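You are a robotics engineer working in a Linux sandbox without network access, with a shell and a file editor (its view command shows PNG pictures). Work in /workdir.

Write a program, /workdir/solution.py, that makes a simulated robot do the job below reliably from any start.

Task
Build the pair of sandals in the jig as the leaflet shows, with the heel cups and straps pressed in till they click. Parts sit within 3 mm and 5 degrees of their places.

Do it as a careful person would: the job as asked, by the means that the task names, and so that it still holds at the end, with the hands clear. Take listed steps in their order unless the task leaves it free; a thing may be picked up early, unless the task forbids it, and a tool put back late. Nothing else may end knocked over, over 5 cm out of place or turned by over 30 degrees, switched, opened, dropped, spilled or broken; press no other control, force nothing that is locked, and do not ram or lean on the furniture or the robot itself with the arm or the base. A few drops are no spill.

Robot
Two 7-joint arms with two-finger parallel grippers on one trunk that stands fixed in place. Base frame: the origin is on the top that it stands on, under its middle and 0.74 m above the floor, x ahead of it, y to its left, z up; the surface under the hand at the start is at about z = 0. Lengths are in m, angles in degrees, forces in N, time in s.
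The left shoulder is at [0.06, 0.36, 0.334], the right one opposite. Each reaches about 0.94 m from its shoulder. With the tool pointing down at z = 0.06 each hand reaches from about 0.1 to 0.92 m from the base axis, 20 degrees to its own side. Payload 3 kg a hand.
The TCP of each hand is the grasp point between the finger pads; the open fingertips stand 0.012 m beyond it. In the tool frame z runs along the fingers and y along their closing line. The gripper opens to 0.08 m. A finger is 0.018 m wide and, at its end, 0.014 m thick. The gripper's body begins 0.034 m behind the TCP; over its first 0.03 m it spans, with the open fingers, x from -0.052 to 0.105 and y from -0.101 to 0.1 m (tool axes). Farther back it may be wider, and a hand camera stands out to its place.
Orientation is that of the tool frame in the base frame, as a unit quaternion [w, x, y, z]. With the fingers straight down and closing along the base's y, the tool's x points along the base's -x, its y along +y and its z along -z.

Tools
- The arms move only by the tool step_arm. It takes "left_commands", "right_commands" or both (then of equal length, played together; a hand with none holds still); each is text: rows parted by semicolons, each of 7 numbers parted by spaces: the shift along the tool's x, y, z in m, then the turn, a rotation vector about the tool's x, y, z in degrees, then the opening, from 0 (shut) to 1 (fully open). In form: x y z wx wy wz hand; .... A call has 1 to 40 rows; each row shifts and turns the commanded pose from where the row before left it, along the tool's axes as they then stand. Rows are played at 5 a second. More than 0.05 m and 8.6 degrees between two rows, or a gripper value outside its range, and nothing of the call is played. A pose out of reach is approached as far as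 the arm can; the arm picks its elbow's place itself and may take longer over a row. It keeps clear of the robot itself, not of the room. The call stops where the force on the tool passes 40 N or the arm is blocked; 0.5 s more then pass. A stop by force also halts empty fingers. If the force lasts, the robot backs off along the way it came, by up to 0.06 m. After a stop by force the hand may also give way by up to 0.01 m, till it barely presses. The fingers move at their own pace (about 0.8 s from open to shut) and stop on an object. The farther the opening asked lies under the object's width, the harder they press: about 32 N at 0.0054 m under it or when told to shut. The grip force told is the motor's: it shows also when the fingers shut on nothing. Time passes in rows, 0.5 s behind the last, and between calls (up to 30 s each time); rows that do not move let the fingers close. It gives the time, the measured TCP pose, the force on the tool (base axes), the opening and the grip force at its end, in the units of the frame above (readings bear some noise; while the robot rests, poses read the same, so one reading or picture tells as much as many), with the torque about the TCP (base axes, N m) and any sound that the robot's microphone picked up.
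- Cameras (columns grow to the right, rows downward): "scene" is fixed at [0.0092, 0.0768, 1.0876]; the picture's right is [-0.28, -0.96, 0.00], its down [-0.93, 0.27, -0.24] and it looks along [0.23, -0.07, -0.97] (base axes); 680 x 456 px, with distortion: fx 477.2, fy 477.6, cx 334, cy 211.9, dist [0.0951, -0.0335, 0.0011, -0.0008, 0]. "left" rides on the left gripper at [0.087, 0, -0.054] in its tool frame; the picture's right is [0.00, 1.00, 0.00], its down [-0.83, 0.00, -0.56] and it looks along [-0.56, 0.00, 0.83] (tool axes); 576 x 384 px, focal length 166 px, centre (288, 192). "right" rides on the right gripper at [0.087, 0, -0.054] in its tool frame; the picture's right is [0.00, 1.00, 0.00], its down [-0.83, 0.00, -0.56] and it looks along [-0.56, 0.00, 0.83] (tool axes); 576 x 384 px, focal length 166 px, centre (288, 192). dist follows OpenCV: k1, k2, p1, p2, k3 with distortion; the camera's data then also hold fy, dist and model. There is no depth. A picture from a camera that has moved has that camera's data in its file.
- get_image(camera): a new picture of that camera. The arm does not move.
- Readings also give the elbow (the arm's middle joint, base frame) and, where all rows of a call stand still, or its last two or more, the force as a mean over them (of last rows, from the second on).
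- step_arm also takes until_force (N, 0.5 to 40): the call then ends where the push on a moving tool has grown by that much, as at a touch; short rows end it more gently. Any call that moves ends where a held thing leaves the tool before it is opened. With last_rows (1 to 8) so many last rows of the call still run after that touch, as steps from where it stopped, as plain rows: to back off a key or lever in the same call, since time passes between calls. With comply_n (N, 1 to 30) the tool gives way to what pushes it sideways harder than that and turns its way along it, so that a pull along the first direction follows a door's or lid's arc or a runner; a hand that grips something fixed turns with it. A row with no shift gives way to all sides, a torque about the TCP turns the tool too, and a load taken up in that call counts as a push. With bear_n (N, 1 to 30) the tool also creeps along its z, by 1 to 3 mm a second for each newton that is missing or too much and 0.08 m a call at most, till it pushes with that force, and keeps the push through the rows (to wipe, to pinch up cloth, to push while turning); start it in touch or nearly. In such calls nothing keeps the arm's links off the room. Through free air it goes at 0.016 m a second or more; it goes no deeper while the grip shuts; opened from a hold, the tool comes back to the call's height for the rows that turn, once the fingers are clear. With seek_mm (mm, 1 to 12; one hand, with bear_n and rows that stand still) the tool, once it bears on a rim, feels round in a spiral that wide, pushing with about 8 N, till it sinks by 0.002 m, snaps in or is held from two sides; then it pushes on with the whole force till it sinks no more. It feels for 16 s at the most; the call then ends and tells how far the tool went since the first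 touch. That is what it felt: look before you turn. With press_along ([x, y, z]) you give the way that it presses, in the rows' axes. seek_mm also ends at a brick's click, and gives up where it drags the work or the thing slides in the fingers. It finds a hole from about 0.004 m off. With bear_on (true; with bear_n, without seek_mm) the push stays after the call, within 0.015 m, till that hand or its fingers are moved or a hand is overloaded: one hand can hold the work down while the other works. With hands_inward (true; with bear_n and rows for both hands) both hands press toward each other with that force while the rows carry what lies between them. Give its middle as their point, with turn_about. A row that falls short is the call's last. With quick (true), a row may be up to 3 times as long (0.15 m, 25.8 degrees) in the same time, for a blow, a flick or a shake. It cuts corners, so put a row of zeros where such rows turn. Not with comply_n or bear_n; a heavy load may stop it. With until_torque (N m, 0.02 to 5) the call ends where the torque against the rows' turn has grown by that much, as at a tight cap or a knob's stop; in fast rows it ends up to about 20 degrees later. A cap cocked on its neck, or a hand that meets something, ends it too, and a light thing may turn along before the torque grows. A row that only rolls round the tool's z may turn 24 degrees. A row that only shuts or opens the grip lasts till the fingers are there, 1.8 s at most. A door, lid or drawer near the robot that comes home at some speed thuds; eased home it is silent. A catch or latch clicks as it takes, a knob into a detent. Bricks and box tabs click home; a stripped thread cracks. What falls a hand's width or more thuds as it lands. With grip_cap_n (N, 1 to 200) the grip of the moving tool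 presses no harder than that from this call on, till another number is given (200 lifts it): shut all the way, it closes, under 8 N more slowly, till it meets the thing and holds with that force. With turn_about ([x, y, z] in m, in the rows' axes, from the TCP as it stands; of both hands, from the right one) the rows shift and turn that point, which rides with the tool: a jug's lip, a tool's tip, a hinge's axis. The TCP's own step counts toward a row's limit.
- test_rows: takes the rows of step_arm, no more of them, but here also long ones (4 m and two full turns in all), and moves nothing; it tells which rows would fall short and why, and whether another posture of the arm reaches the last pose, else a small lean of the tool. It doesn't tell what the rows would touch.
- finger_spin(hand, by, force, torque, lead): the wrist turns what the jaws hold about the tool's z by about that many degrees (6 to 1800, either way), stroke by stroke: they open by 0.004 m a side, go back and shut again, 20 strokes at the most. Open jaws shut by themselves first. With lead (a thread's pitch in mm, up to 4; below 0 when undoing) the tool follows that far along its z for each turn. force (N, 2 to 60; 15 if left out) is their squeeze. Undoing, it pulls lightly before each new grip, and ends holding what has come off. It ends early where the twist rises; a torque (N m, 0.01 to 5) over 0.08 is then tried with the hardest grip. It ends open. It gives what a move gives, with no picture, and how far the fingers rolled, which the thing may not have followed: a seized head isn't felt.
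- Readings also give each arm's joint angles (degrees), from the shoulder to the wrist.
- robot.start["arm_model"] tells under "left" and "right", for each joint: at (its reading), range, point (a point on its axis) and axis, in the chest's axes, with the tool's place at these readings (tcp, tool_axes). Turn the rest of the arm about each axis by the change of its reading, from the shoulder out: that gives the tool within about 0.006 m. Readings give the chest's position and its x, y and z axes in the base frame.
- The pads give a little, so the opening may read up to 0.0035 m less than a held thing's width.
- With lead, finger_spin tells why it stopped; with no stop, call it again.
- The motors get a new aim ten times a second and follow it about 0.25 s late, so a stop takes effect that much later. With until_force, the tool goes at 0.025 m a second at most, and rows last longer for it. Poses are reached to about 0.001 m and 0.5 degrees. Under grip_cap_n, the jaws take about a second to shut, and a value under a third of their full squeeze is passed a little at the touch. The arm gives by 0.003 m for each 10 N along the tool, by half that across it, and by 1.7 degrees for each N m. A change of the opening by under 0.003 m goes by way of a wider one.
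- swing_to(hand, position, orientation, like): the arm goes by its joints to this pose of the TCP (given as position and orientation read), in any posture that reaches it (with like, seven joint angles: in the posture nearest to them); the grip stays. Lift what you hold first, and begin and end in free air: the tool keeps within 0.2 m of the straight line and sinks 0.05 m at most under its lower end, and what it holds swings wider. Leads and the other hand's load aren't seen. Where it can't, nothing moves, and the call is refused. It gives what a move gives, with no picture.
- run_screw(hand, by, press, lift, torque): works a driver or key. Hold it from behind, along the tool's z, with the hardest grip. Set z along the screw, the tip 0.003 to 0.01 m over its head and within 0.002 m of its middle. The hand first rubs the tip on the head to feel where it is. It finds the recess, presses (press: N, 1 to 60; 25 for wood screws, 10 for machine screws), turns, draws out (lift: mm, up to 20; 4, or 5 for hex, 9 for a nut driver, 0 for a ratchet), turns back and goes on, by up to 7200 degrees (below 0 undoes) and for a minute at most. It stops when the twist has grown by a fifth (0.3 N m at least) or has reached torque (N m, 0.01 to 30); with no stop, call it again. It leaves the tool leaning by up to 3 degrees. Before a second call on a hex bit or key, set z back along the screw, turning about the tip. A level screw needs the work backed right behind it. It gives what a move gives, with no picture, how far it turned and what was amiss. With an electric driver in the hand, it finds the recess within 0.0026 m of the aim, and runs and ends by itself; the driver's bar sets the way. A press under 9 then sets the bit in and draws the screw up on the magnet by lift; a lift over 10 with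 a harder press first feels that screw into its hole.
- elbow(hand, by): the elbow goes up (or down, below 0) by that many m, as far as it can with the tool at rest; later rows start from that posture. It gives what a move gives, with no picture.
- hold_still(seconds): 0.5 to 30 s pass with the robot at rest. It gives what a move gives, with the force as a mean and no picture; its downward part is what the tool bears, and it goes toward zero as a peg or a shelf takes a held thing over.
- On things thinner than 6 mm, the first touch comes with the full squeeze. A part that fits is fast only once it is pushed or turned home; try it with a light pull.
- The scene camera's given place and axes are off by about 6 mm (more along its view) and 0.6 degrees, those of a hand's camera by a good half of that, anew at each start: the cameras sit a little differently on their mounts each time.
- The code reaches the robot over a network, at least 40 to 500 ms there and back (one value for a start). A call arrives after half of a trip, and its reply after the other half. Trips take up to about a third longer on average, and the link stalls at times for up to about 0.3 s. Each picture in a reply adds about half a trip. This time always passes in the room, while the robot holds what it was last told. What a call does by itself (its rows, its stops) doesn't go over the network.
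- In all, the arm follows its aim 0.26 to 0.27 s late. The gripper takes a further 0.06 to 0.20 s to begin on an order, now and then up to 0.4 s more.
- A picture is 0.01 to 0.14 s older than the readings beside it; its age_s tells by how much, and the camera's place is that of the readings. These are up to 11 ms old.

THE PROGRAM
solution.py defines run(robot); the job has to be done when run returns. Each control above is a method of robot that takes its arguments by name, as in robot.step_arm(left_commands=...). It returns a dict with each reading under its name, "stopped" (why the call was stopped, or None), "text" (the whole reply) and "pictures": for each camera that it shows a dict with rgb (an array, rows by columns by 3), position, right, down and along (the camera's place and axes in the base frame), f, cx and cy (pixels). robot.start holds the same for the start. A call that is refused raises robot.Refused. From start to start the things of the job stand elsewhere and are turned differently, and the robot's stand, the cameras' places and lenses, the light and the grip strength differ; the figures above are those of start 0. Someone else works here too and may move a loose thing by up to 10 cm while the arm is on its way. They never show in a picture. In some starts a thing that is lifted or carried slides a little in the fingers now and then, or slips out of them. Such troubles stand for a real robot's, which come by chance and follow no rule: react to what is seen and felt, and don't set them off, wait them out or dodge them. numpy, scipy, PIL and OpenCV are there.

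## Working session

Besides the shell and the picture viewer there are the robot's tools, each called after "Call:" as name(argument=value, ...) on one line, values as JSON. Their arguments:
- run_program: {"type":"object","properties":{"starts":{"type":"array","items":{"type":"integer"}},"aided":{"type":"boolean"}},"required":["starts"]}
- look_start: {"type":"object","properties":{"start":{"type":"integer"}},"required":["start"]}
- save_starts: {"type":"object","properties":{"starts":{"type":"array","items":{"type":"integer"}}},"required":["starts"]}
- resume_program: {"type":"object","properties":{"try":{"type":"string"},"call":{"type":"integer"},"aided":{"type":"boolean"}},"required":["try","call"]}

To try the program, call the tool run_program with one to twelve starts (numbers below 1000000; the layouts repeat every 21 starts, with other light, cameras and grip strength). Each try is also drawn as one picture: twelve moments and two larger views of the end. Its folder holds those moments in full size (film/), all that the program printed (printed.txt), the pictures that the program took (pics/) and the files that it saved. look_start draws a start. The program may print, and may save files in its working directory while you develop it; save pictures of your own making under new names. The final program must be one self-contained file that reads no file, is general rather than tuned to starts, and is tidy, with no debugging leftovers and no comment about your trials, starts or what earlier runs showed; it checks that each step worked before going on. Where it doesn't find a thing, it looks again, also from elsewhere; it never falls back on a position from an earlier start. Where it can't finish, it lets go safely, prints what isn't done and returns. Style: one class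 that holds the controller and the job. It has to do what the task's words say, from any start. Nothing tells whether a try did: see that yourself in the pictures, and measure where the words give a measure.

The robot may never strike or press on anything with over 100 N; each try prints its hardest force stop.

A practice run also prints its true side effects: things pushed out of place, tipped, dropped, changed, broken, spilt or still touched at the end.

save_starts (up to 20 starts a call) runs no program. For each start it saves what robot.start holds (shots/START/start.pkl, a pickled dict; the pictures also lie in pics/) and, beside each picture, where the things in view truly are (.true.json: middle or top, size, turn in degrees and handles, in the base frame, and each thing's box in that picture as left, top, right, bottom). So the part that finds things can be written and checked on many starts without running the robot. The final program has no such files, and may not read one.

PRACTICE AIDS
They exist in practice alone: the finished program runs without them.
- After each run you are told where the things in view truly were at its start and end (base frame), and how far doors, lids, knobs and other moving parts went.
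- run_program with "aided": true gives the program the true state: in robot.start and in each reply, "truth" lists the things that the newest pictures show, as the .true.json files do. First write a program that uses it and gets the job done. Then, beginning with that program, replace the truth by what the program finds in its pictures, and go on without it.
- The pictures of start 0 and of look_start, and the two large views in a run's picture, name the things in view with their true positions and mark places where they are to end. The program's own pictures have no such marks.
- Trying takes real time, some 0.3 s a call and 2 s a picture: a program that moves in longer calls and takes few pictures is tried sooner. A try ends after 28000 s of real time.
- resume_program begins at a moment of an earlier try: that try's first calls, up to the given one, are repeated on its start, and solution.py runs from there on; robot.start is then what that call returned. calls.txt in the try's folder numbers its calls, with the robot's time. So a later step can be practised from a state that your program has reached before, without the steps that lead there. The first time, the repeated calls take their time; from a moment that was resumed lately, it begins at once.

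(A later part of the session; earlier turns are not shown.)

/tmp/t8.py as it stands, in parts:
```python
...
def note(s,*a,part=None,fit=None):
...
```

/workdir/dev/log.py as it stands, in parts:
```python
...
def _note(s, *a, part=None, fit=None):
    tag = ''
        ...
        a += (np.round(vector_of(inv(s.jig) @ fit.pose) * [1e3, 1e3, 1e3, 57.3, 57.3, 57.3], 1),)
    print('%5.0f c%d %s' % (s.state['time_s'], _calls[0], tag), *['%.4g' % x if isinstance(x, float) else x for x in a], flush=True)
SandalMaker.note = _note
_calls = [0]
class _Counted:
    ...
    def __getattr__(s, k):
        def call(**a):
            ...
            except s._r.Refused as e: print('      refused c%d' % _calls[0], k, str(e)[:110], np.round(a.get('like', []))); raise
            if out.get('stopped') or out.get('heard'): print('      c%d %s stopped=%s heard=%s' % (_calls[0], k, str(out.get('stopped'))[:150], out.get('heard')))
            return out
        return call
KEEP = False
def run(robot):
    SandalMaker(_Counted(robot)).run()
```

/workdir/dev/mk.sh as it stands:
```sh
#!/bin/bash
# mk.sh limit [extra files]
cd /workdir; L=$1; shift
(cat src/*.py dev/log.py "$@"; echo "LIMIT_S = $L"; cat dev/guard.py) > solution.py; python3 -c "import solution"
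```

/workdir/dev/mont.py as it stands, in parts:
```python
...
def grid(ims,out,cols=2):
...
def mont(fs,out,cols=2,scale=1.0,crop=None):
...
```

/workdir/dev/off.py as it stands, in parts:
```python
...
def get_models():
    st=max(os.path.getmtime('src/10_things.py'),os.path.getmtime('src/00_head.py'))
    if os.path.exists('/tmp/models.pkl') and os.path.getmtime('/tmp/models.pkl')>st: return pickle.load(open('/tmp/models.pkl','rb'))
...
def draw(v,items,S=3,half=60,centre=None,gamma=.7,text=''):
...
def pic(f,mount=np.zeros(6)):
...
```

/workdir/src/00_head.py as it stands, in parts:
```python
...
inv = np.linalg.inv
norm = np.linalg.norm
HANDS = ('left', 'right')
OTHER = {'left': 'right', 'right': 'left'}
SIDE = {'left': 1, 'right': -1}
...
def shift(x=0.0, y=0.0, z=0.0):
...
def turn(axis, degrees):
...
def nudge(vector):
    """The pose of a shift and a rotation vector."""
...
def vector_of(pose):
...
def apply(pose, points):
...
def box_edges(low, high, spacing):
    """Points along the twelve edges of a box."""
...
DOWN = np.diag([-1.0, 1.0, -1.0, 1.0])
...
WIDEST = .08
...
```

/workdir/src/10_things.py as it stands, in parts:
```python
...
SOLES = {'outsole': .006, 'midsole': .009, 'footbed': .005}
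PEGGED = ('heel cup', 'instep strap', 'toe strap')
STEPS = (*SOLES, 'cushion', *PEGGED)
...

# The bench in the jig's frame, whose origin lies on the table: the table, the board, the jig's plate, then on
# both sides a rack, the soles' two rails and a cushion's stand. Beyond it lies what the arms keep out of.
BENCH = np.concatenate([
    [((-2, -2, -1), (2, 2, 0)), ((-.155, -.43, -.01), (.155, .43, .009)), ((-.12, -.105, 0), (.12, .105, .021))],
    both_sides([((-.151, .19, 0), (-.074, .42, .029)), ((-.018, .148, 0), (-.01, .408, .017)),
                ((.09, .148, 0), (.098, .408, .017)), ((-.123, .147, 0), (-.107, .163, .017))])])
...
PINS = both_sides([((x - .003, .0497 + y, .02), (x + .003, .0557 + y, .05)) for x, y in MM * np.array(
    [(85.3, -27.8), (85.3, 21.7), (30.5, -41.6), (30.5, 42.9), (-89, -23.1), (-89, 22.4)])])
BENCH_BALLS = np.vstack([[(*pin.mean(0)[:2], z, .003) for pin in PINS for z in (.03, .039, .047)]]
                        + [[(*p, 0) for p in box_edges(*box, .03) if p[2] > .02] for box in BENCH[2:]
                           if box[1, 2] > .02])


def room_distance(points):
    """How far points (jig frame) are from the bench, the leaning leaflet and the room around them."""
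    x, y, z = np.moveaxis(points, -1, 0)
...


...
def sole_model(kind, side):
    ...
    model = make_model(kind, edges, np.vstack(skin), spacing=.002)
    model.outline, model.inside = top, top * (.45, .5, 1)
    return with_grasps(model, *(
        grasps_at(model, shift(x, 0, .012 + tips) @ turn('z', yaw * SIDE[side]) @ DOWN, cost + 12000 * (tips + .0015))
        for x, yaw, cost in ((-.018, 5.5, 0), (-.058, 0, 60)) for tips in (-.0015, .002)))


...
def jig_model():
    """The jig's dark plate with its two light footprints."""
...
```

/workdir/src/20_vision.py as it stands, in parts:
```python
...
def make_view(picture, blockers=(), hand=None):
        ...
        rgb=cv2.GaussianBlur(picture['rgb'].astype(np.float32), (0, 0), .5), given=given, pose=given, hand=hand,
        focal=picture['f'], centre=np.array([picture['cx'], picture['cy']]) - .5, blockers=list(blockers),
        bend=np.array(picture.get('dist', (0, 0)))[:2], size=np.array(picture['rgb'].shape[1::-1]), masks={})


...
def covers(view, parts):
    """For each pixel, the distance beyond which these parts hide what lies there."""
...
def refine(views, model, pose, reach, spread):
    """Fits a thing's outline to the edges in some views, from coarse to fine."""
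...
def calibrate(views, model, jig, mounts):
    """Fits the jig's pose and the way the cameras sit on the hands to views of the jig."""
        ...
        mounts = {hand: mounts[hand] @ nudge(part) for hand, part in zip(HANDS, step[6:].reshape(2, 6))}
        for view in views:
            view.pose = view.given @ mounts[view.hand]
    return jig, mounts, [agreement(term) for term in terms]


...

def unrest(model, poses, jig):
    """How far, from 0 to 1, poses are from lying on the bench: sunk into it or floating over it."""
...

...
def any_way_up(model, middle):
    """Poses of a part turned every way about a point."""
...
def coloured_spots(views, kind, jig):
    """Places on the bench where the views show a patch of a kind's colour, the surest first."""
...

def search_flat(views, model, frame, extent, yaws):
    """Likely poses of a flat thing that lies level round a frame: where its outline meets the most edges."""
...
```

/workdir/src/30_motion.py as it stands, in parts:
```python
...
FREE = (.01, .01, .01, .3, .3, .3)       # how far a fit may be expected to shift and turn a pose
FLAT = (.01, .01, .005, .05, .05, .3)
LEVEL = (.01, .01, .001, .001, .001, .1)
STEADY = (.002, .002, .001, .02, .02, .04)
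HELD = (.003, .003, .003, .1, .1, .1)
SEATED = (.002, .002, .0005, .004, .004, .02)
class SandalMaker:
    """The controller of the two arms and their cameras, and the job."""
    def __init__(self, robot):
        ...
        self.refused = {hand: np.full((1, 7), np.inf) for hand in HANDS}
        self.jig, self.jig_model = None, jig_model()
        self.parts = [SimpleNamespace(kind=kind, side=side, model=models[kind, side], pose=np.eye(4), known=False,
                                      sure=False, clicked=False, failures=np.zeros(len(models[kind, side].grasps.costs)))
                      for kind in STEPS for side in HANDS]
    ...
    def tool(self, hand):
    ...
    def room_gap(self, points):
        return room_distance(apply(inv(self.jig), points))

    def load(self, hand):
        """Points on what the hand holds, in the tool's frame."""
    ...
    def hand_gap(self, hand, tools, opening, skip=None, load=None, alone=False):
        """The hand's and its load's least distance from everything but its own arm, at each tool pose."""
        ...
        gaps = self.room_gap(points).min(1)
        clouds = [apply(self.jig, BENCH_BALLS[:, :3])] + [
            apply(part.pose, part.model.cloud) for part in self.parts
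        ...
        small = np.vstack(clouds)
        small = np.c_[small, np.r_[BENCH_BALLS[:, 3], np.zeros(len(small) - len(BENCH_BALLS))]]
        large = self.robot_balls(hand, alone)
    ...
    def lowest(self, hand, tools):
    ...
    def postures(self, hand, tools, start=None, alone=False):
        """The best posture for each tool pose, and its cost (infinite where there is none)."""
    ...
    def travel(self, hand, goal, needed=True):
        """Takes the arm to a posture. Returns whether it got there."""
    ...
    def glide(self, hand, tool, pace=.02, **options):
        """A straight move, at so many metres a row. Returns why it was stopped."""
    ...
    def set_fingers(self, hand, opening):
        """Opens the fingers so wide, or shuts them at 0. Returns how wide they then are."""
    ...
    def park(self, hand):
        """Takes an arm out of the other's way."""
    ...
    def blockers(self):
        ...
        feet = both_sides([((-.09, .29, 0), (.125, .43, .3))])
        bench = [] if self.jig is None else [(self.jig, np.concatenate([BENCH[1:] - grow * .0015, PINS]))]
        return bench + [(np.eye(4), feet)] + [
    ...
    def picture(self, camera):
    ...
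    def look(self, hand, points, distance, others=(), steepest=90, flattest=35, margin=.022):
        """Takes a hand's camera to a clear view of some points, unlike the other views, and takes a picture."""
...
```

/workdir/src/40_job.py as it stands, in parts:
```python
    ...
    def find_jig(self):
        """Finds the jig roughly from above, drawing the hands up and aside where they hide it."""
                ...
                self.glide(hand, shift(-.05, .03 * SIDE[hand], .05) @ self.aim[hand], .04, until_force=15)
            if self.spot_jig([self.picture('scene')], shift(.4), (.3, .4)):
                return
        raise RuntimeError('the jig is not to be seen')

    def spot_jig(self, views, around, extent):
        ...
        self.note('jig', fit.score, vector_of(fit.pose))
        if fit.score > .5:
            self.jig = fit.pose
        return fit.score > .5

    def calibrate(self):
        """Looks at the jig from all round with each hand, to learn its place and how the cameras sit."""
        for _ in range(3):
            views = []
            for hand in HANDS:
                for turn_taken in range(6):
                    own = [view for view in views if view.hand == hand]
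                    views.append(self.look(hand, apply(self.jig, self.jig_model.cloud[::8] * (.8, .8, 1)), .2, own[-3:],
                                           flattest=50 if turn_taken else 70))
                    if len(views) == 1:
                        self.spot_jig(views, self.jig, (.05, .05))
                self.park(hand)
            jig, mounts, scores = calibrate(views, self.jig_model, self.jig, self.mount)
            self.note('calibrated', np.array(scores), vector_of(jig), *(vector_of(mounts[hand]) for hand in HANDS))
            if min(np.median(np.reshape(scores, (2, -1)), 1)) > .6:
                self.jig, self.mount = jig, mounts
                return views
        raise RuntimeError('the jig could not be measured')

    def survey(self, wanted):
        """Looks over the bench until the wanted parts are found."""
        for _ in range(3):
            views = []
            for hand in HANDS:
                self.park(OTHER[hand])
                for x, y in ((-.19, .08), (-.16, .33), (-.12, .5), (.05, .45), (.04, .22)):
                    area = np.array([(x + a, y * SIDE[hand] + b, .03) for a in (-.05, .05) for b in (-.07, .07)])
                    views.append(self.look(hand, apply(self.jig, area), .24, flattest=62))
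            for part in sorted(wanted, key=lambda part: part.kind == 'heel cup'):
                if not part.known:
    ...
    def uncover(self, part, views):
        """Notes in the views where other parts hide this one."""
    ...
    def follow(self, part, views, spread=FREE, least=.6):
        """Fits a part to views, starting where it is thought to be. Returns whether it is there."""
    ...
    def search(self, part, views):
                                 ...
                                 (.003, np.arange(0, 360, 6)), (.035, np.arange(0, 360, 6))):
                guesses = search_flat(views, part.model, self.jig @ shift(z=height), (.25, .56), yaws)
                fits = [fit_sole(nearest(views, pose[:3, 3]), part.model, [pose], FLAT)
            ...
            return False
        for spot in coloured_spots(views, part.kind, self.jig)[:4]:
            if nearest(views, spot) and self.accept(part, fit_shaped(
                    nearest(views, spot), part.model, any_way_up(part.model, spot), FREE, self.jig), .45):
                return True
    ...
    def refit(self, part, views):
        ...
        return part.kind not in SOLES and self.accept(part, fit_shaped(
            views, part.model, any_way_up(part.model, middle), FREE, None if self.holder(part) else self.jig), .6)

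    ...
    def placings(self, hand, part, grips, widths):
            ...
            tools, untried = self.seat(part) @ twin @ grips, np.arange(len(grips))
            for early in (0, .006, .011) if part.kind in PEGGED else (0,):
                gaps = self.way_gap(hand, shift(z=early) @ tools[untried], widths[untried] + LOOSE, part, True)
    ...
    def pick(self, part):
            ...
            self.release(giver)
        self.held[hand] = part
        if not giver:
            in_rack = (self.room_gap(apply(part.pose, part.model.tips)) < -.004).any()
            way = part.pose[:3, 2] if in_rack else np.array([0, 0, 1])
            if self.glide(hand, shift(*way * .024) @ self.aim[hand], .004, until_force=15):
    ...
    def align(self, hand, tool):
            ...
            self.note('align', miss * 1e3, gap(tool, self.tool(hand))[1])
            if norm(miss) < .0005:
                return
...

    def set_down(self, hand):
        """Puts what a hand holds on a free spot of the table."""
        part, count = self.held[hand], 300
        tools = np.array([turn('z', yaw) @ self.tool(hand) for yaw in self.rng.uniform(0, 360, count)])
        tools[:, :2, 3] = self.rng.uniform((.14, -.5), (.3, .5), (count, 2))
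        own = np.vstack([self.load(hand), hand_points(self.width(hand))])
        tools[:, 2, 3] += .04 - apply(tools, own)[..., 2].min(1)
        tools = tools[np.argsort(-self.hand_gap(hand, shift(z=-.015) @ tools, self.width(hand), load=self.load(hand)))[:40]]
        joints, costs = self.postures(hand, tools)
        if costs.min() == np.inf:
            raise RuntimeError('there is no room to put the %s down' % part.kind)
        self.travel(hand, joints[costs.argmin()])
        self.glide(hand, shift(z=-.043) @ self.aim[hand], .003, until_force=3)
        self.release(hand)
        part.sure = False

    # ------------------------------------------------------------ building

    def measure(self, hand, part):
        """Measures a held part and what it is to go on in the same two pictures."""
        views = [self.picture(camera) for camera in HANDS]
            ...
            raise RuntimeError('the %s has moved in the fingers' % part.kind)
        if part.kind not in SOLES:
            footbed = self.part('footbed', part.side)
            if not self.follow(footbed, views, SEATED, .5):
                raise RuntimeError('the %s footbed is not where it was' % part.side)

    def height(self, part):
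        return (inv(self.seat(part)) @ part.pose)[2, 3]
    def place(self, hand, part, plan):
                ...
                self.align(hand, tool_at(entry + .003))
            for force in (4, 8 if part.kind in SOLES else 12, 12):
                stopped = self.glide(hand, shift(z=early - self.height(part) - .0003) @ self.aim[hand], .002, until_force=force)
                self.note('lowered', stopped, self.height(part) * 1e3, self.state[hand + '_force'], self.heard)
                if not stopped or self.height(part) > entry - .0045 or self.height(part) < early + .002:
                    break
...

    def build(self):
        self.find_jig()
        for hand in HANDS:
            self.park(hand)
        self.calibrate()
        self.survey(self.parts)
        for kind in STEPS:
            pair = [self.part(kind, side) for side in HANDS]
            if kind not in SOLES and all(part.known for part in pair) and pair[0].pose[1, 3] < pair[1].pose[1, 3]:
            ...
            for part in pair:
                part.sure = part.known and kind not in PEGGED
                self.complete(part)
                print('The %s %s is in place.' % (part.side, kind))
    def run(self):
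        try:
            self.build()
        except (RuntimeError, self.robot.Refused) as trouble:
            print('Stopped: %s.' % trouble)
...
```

View /workdir/v/a.png

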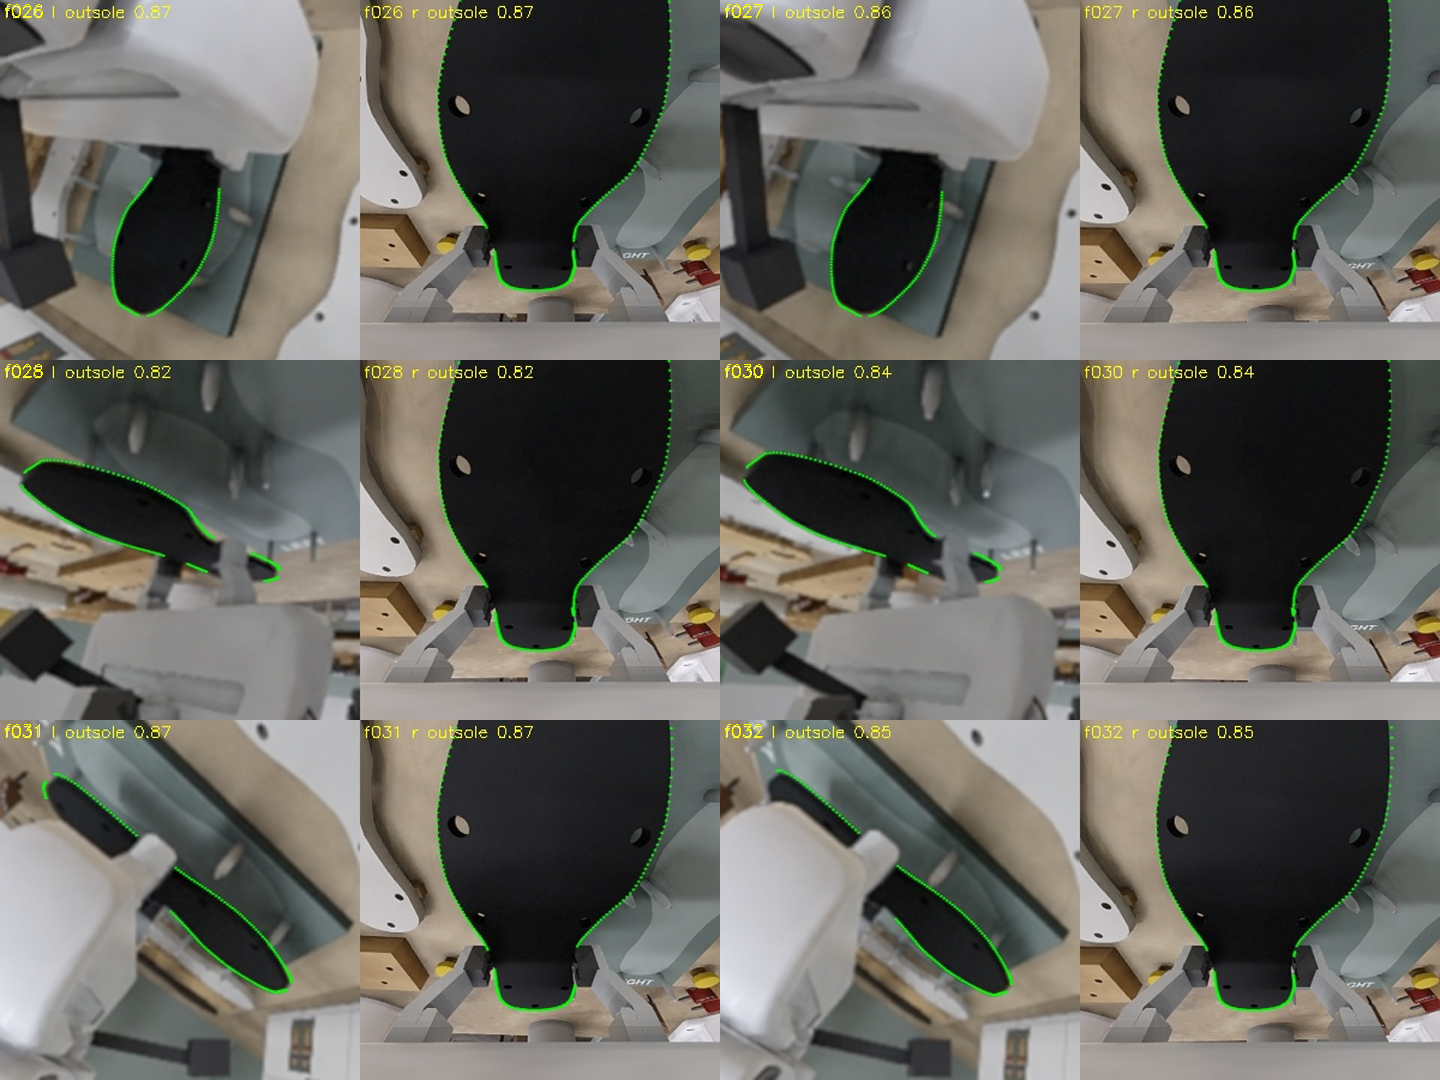

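```bash
cd /workdir && R=runs/015_start2; ls $R/film; python3 - <<'E'
import cv2,glob,sys
sys.path.insert(0,'dev')
from mont import *
fs=sorted(glob.glob('runs/015_start2/film/*.png'))
print(cv2.imread(fs[0]).shape)
mont([fs[i] for i in (0,2,3,5,6,8)],'v/a.png',3,2.2,(220,60,450,280))
E
```

```text
00_0s.png
01_39s.png
02_77s.png
03_159s.png
04_229s.png
05_321s.png
06_445s.png
07_640s.png
08_852s.png
09_1051s.png
10_1246s.png
11_1421s.png
(400, 640, 3)
```

View /workdir/v/a.png

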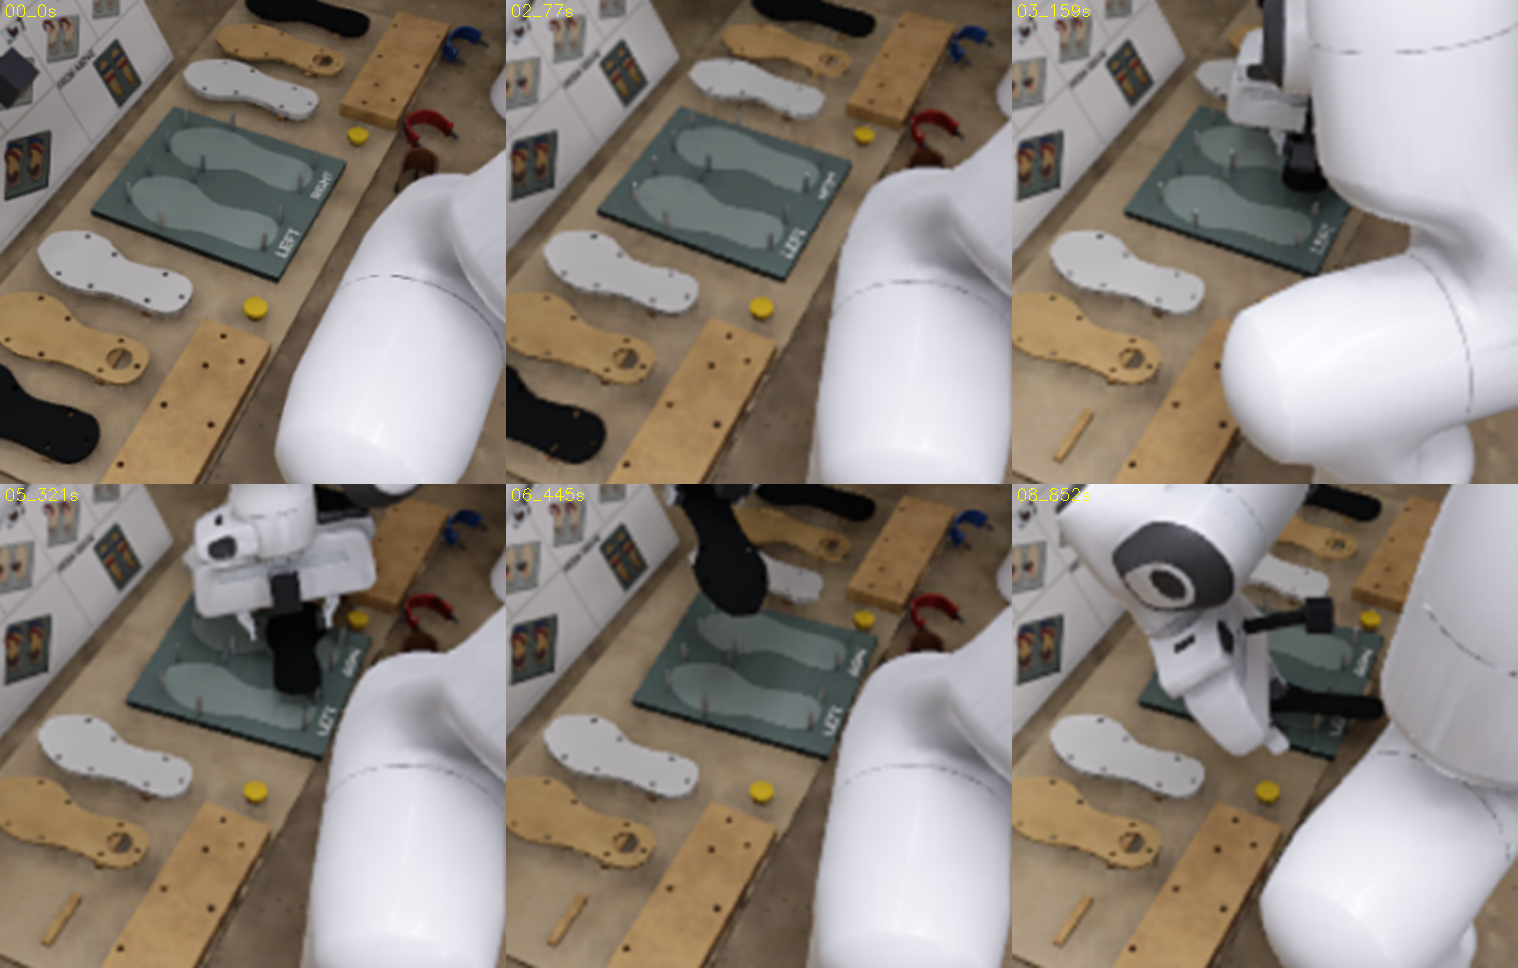

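```bash
cd /workdir && cat > /tmp/a1.py <<'E'
exec(open('dev/off.py').read())
M={'left':[0.0019,0.0001,0.0047,-0.0033,-0.0005,0.0056],'right':[0.0046,0.0006,0.0059,-0.0073,0.0039,0.0027]}
jig=nudge(np.array([0.3677,-0.0096,-0.0014,0.0001,-0.0001,-0.005]))
jm=jig_model()
ims=[]
for n in ['075_right','080_left','087_left','097_right']:
    v=pic('runs/015_start2/pics/%s.png'%n,M[n.split('_')[1]])
    ims.append(draw(v,[(jm,jig)],1.3,0,text=n))
grid(ims,'v/a.png',2)
E
python3 /tmp/a1.py; sed -n 58,80p runs/015_start2/calls.txt | tr '\n' ';'
```

```text
58 109.6 s swing_to;59 109.8 s get_image;60 141.8 s swing_to;61 143.7 s swing_to;62 145.8 s step_arm;63 145.9 s get_image;64 147.1 s swing_to;65 149.3 s step_arm;66 151.1 s step_arm;67 152.9 s step_arm;68 155.2 s step_arm;69 155.3 s get_image;70 157.1 s swing_to;71 159.1 s swing_to;72 160.2 s step_arm;73 162.0 s step_arm;74 164.3 s step_arm;75 166.8 s swing_to;76 170.1 s swing_to;77 170.2 s get_image;78 173.9 s swing_to;79 174.1 s get_image;80 182.8 s swing_to;
```

View /workdir/v/a.png

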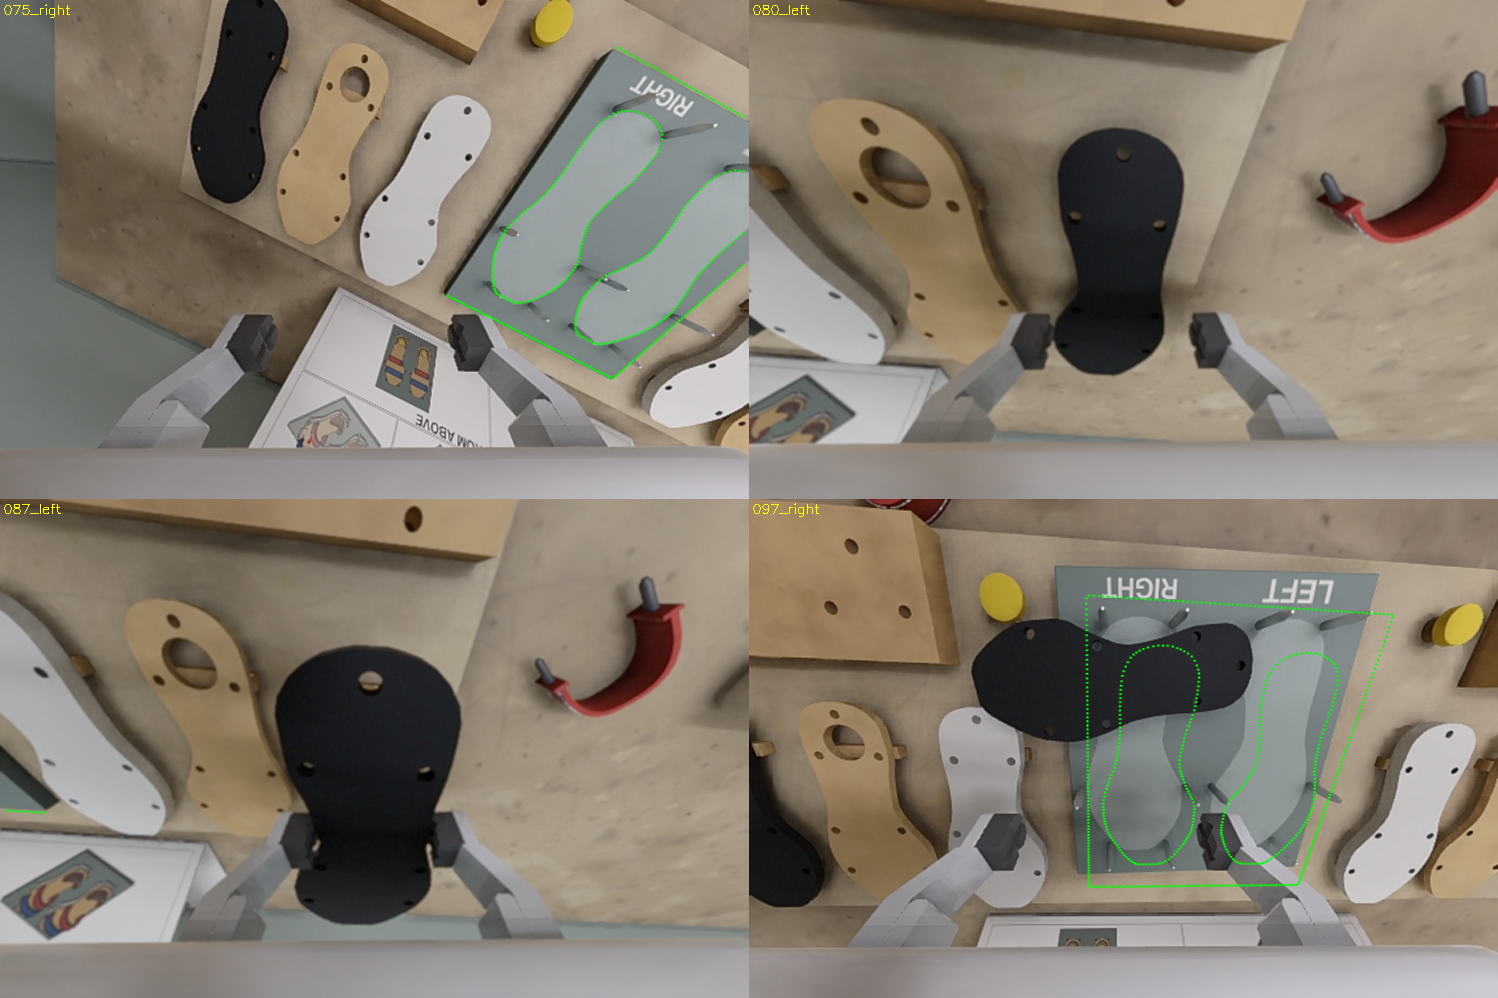

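```bash
cd /workdir && python3 - <<'E'
import re
def sub(f,a,b,n=1):
    s=open(f).read(); assert s.count(a)>=1,(f,a); 
    if n==1: assert s.count(a)==1,(f,a,s.count(a))
    open(f,'w').write(s.replace(a,b))
T='src/10_things.py';V='src/20_vision.py';M='src/30_motion.py';J='src/40_job.py'
sub(T,"# The bench in the jig's frame, whose origin lies on the table: the table, the board, the jig's plate, then on\n# both sides","# The bench, from the table under the jig's middle: the table, the board, the jig's plate, then on both\n# sides")
sub(T,"""BENCH_BALLS = np.vstack([[(*pin.mean(0)[:2], z, .003) for pin in PINS for z in (.03, .039, .047)]]
                        + [[(*p, 0) for p in box_edges(*box, .03) if p[2] > .02] for box in BENCH[2:]
                           if box[1, 2] > .02])
""","""JIG_BALLS = np.array([(*pin.mean(0)[:2], z, .003) for pin in PINS for z in (.03, .039, .047)]
                     + [(*p, 0) for p in box_edges(*BENCH[2], .03) if p[2] > .02])
RACK_POINTS = np.array([p for box in BENCH[3:] for p in box_edges(*box, .03) if p[2] > .02])
""")
sub(T,'How far points (jig frame) are','How far points (bench frame) are')
sub(T,"""    model.outline, model.inside = top, top * (.45, .5, 1)
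""","""    model.outline, model.inside = top, top * (.45, .5, 1)
    model.boxes = np.array([((a, -half, 0), (b, half, thickness - .0015))
                            for a, b, half in ((-.094, 0, .029), (0, .07, .04), (.07, .094, .031))])
""")
sub(V,"blockers=list(blockers),\n","blockers=list(blockers),\n        fixed=list(blockers),\n")
s=open(V).read()
a=s.index('def unrest'); b=s.index('def search_flat')
s=s[:a]+re.sub(r'\bjig\b','bench',s[a:b])+s[b:]
open(V,'w').write(s)
sub(M,"self.jig, self.jig_model = None, jig_model()","self.bench, self.jig, self.jig_model = None, None, jig_model()")
sub(M,"return room_distance(apply(inv(self.jig), points))","return room_distance(apply(inv(self.bench), points))")
sub(M,"clouds = [apply(self.jig, BENCH_BALLS[:, :3])] + [","clouds = [apply(self.jig, JIG_BALLS[:, :3]), apply(self.bench, RACK_POINTS)] + [")
sub(M,"np.r_[BENCH_BALLS[:, 3], np.zeros(len(small) - len(BENCH_BALLS))]","np.r_[JIG_BALLS[:, 3], np.zeros(len(small) - len(JIG_BALLS))]")
sub(M,"bench = [] if self.jig is None else [(self.jig, np.concatenate([BENCH[1:] - grow * .0015, PINS]))]",
 "bench = [] if self.jig is None else [(self.bench, BENCH[1:] - grow * .0015), (self.jig, PINS)]")
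sub(M,"LEVEL = (.01, .01, .001, .001, .001, .1)\n","LEVEL = (.01, .01, .001, .001, .001, .1)\nSLIDING = (.004, .004, 1e-5, 1e-4, 1e-4, .03)\n")
sub(M,"sure=False, clicked=False, failures","sure=False, clicked=False, rest=None,\n                                      failures")
sub(J,"""            if self.spot_jig([self.picture('scene')], shift(.4), (.3, .4)):
                return
""","""            if self.spot_jig([self.picture('scene')], shift(.4), (.3, .4)):
                self.bench = self.jig
                return
""")
sub(J,"""        if fit.score > .5:
            self.jig = fit.pose
        return fit.score > .5
""","""        if fit.score > .5:
            self.move_jig(fit.pose)
        return fit.score > .5

    def move_jig(self, pose):
        \"\"\"Notes where the jig, which stands loose, now is, and with it what lies in it.\"\"\"
        for part in self.in_jig():
            part.pose = pose @ inv(self.jig) @ part.pose
        self.jig = pose

    def in_jig(self):
        return [part for part in self.parts if part.known and not self.holder(part)
                and (np.abs((inv(self.jig) @ part.pose)[:2, 3]) < .1).all()]

    def check_jig(self, views):
        \"\"\"Measures the jig anew in some views. Returns whether it is there.\"\"\"
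        self.uncover(None, views)
        fit = refine(views, self.jig_model, self.jig, .005, SLIDING)
        self.note('jig check', fit.score, 'doubt', fit.doubt * 1e3, vector_of(inv(self.jig) @ fit.pose) * 1e3)
        if fit.score > .4:
            self.move_jig(fit.pose)
        return fit.score > .4

    def locate_jig(self, hand):
        \"\"\"Looks for the jig from above with one hand.\"\"\"
        self.park(OTHER[hand])
        views = []
        for _ in range(4):
            views = views[-1:] + [self.look(hand, apply(self.jig, self.jig_model.cloud[::8]), .22, views, flattest=60)]
            if len(views) > 1 and (self.check_jig(views) or self.spot_jig(views, self.jig, (.12, .12))):
                return
        raise RuntimeError('the jig is not to be found')
""")
sub(J,"""                        self.spot_jig(views, self.jig, (.05, .05))
""","""                        self.spot_jig(views, self.jig, (.05, .05))
                        self.bench = self.jig
""")
sub(J,"self.jig, self.mount = jig, mounts\n                return views","self.bench, self.jig, self.mount = jig, jig, mounts\n                return")
sub(J,"views.append(self.look(hand, apply(self.jig, area)","views.append(self.look(hand, apply(self.bench, area)")
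sub(J,"""        for view in views:
            view.covers = covers(view, [other for other in self.parts if other.known and other is not part])
""","""        soles = [(other.pose, other.model.boxes) for other in self.in_jig() + list(self.held.values())
                 if other and other.kind in SOLES and other is not part]
        for view in views:
            view.covers = covers(view, [other for other in self.parts if other.known and other is not part])
            view.blockers = view.fixed + soles
""")
sub(J,"search_flat(views, part.model, self.jig @ shift(z=height)","search_flat(views, part.model, self.bench @ shift(z=height)")
sub(J,"coloured_spots(views, part.kind, self.jig)","coloured_spots(views, part.kind, self.bench)")
sub(J,"any_way_up(part.model, spot), FREE, self.jig)","any_way_up(part.model, spot), FREE, self.bench)")
sub(J,"None if self.holder(part) else self.jig)","None if self.holder(part) else self.bench)")
sub(J,"for early in (0, .006, .011) if part.kind in PEGGED else (0,):","for early in (0, .003, .006, .011) if part.kind in PEGGED else (0, .003, .006):")
sub(J,"if norm(miss) < .0005:","if norm(miss) < .0007:")
sub(J,"""        self.held[hand] = part
        if not giver:
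""","""        self.held[hand] = part
        if not giver:
            part.rest = part.pose
""")
a=open(J).read(); i=a.index('    def set_down'); j=a.index('    # ------------------------------------------------------------ building')
open(J,'w').write(a[:i]+'''    def set_down(self, hand):
        """Puts a sole back where it lay, or a small part on a free spot of the table."""
        part, count = self.held[hand], 300
        if part.kind in SOLES:
            tools = (part.rest @ inv(part.in_hand))[None]
        else:
            tools = np.array([turn('z', yaw) @ self.tool(hand) for yaw in self.rng.uniform(0, 360, count)])
            tools[:, :2, 3] = self.rng.uniform((.14, -.5), (.3, .5), (count, 2))
            tools[:, 2, 3] -= self.lowest(hand, tools)
            gaps = self.hand_gap(hand, shift(z=.025) @ tools, WIDEST, load=self.load(hand))
            tools = tools[gaps > min(gaps.max() - .002, .02)]
        joints, costs = self.postures(hand, shift(z=.05) @ tools)
        if costs.min() == np.inf:
            raise RuntimeError('there is no room to put the %s down' % part.kind)
        self.travel(hand, joints[costs.argmin()])
        self.glide(hand, shift(z=-.052) @ self.aim[hand], .003, until_force=3)
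        self.release(hand)
        part.sure = False

'''+a[j:])
sub(J,"""        if part.kind not in SOLES:
            footbed = self.part('footbed', part.side)
            if not self.follow(footbed, views, SEATED, .5):
                raise RuntimeError('the %s footbed is not where it was' % part.side)
""","""        footbed = self.part('footbed', part.side)
        if not (self.check_jig(views) if part.kind in SOLES else self.follow(footbed, views, SEATED, .5)):
            self.locate_jig(OTHER[hand])
            raise RuntimeError('the place for the %s is not where it was' % part.kind)
""")
sub(J,"if not stopped or self.height(part) > entry - .0045 or self.height(part) < early + .002:",
      "on_top = part.kind in PEGGED and self.height(part) > entry - .0045\n                if not stopped or on_top or self.height(part) < early + .002:")
sub(J,"for force in (4, 8 if part.kind in SOLES else 12, 12):","for force in (4, 8, 12):")
sub(J,"""    def build(self):
        self.find_jig()
        for hand in HANDS:
            self.park(hand)
        self.calibrate()
        self.survey(self.parts)
        for kind in STEPS:
""","""    def prepare(self):
        self.find_jig()
        for hand in HANDS:
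            self.park(hand)
        self.calibrate()
        self.survey(self.parts)

    def build(self):
        for kind in STEPS:
""")
sub(J,"""            self.build()
""","""            self.prepare()
            self.build()
""")
sub(J,"""                part.sure = part.known and kind not in PEGGED
""","""                part.sure = part.sure or part.known and kind not in PEGGED
""")
s=open('dev/log.py').read()
s=s[:s.index('KEEP = False')]+'''KEEP = False
TROUBLES = 4
RESUME = None
_troubles = [0]
_back_off, _complete, _prepare = SandalMaker.back_off, SandalMaker.complete, SandalMaker.prepare
def _counted_back_off(s):
    _troubles[0] += 1
    print('      ' + ' <- '.join('%s:%d' % (f.name, f.lineno) for f in _tb.extract_tb(__import__('sys').exc_info()[2])[::-1][:5]))
    if _troubles[0] >= TROUBLES: raise SystemError('too many troubles')
    _back_off(s)
def _saved_complete(s, part):
    if not s.is_home(part):
        keep = {k: v for k, v in vars(s).items() if k not in ('robot', 'views', 'state', 'parts', 'jig_model')}
        keep['parts'] = [{k: v for k, v in vars(p).items() if k != 'model'} for p in s.parts]
        with open('state_%d.pkl' % _calls[0], 'wb') as f: _pk.dump(keep, f)
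        print('==== %s %s from call %d' % (part.side, part.kind, _calls[0]))
    _complete(s, part)
def _resumed(s):
    if not RESUME: return _prepare(s)
    keep = _pk.load(open(RESUME, 'rb'))
    for p, k in zip(s.parts, keep.pop('parts')):
        k.pop('failures'); vars(p).update(k)
    vars(s).update(keep); _calls[0] = int(RESUME[:-4].split('_')[-1])
SandalMaker.back_off, SandalMaker.complete, SandalMaker.prepare = _counted_back_off, _saved_complete, _resumed
def run(robot):
    SandalMaker(_Counted(robot)).run()
'''
s=s.replace("str(out.get('stopped'))[:150]","str(out.get('stopped'))[:75]").replace("*['%.4g' % x if isinstance(x, float) else x for x in a]","*['%.4g' % x if isinstance(x, float) else ' '.join(x.split())[:30] if isinstance(x, str) else x for x in a]")
open('dev/log.py','w').write(s)
E
cat > /tmp/x_touch.py <<'E'
_p2 = SandalMaker.prepare
def _touch(s):
    _p2(s)
    for hand in HANDS:
        s.park(OTHER[hand]); s.set_fingers(hand, 0)
        t = s.jig @ shift(-.03, .05 * SIDE[hand], .06) @ DOWN
        s.travel(hand, s.postures(hand, t)[0][0])
        s.glide(hand, shift(z=-.02) @ t, .004)
        for k in range(12):
            s.glide(hand, shift(z=-.001) @ s.aim[hand], .001); 
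            f = s.state[hand + '_force']; print('touch', hand, s.tool(hand)[2, 3], f)
            if abs(f[2]) > 4: break
        s.glide(hand, t, .01); s.set_fingers(hand, .08)
SandalMaker.prepare = _touch
E
dev/mk.sh 1500 /tmp/x_touch.py; python3 - <<'E'
import pickle,numpy as np
np.set_printoptions(precision=1,suppress=True)
exec(open('dev/off.py').read())
c=pickle.load(open('/tmp/cal.pkl','rb'))
for k,v in c.items():
    print(k,[vector_of(x)*1e3 if isinstance(x,np.ndarray) else {h:vector_of(m)*1e3 for h,m in x.items()} for x in v[:2]])
E
```

```text
runs/013_start19 [array([316.76,  -9.34,  -0.92,   2.11,   1.47,   1.75]), {'left': array([-3.  , -1.24,  5.62, -1.71,  1.6 , -0.71]), 'right': array([-2.62,  3.02, -5.62, -3.54, -1.41, -1.04])}]
runs/013_start6 [array([367.4 , -10.31,  -0.8 ,   0.17,  -0.54,  -0.41]), {'left': array([ 4.68, -1.19,  6.77, -1.39, -0.  ,  0.89]), 'right': array([ 1.61, -0.09, -4.73, -5.51, -0.37, -1.2 ])}]
runs/013_start9 [array([366.91, -60.48,  -1.  ,  -1.23,   0.38,  -1.44]), {'left': array([ 2.67, -1.89, -0.99,  0.71, -5.54,  3.04]), 'right': array([ 0.14,  3.31,  7.27, -0.05,  1.35,  3.55])}]
runs/014_start0 [array([ 367.1 , -110.66,   -1.  ,   -1.66,   -0.16,   -2.14]), {'left': array([  1.73,   2.61,   2.91, -11.61,   1.49,  -0.02]), 'right': array([-1.03, -3.21,  2.63, -5.87,  2.41,  8.66])}]
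runs/014_start13 [array([366.97,  89.8 ,  -1.21,   1.15,   0.19,   1.44]), {'left': array([ 2.37, -1.95,  2.74, -6.45, -0.75,  2.32]), 'right': array([ 1.64,  1.79,  4.55,  0.23, -4.36, -1.37])}]
runs/014_start17 [array([ 367.36, -110.34,   -0.54,    0.34,    2.04,    6.86]), {'left': array([-1.06, -3.91,  1.32, -1.48,  3.8 , -3.7 ]), 'right': array([ -1.2 ,  -2.17,  -0.89,  -1.16,  -0.11, -12.06])}]
runs/014_start4 [array([367.  ,  89.59,  -1.2 ,   0.67,   0.19,   0.17]), {'left': array([ 1.23, -3.51,  4.48, -3.5 ,  4.02,  1.66]), 'right': array([ 4.32, -0.24, -0.49, -9.86, -2.19, -2.84])}]
```

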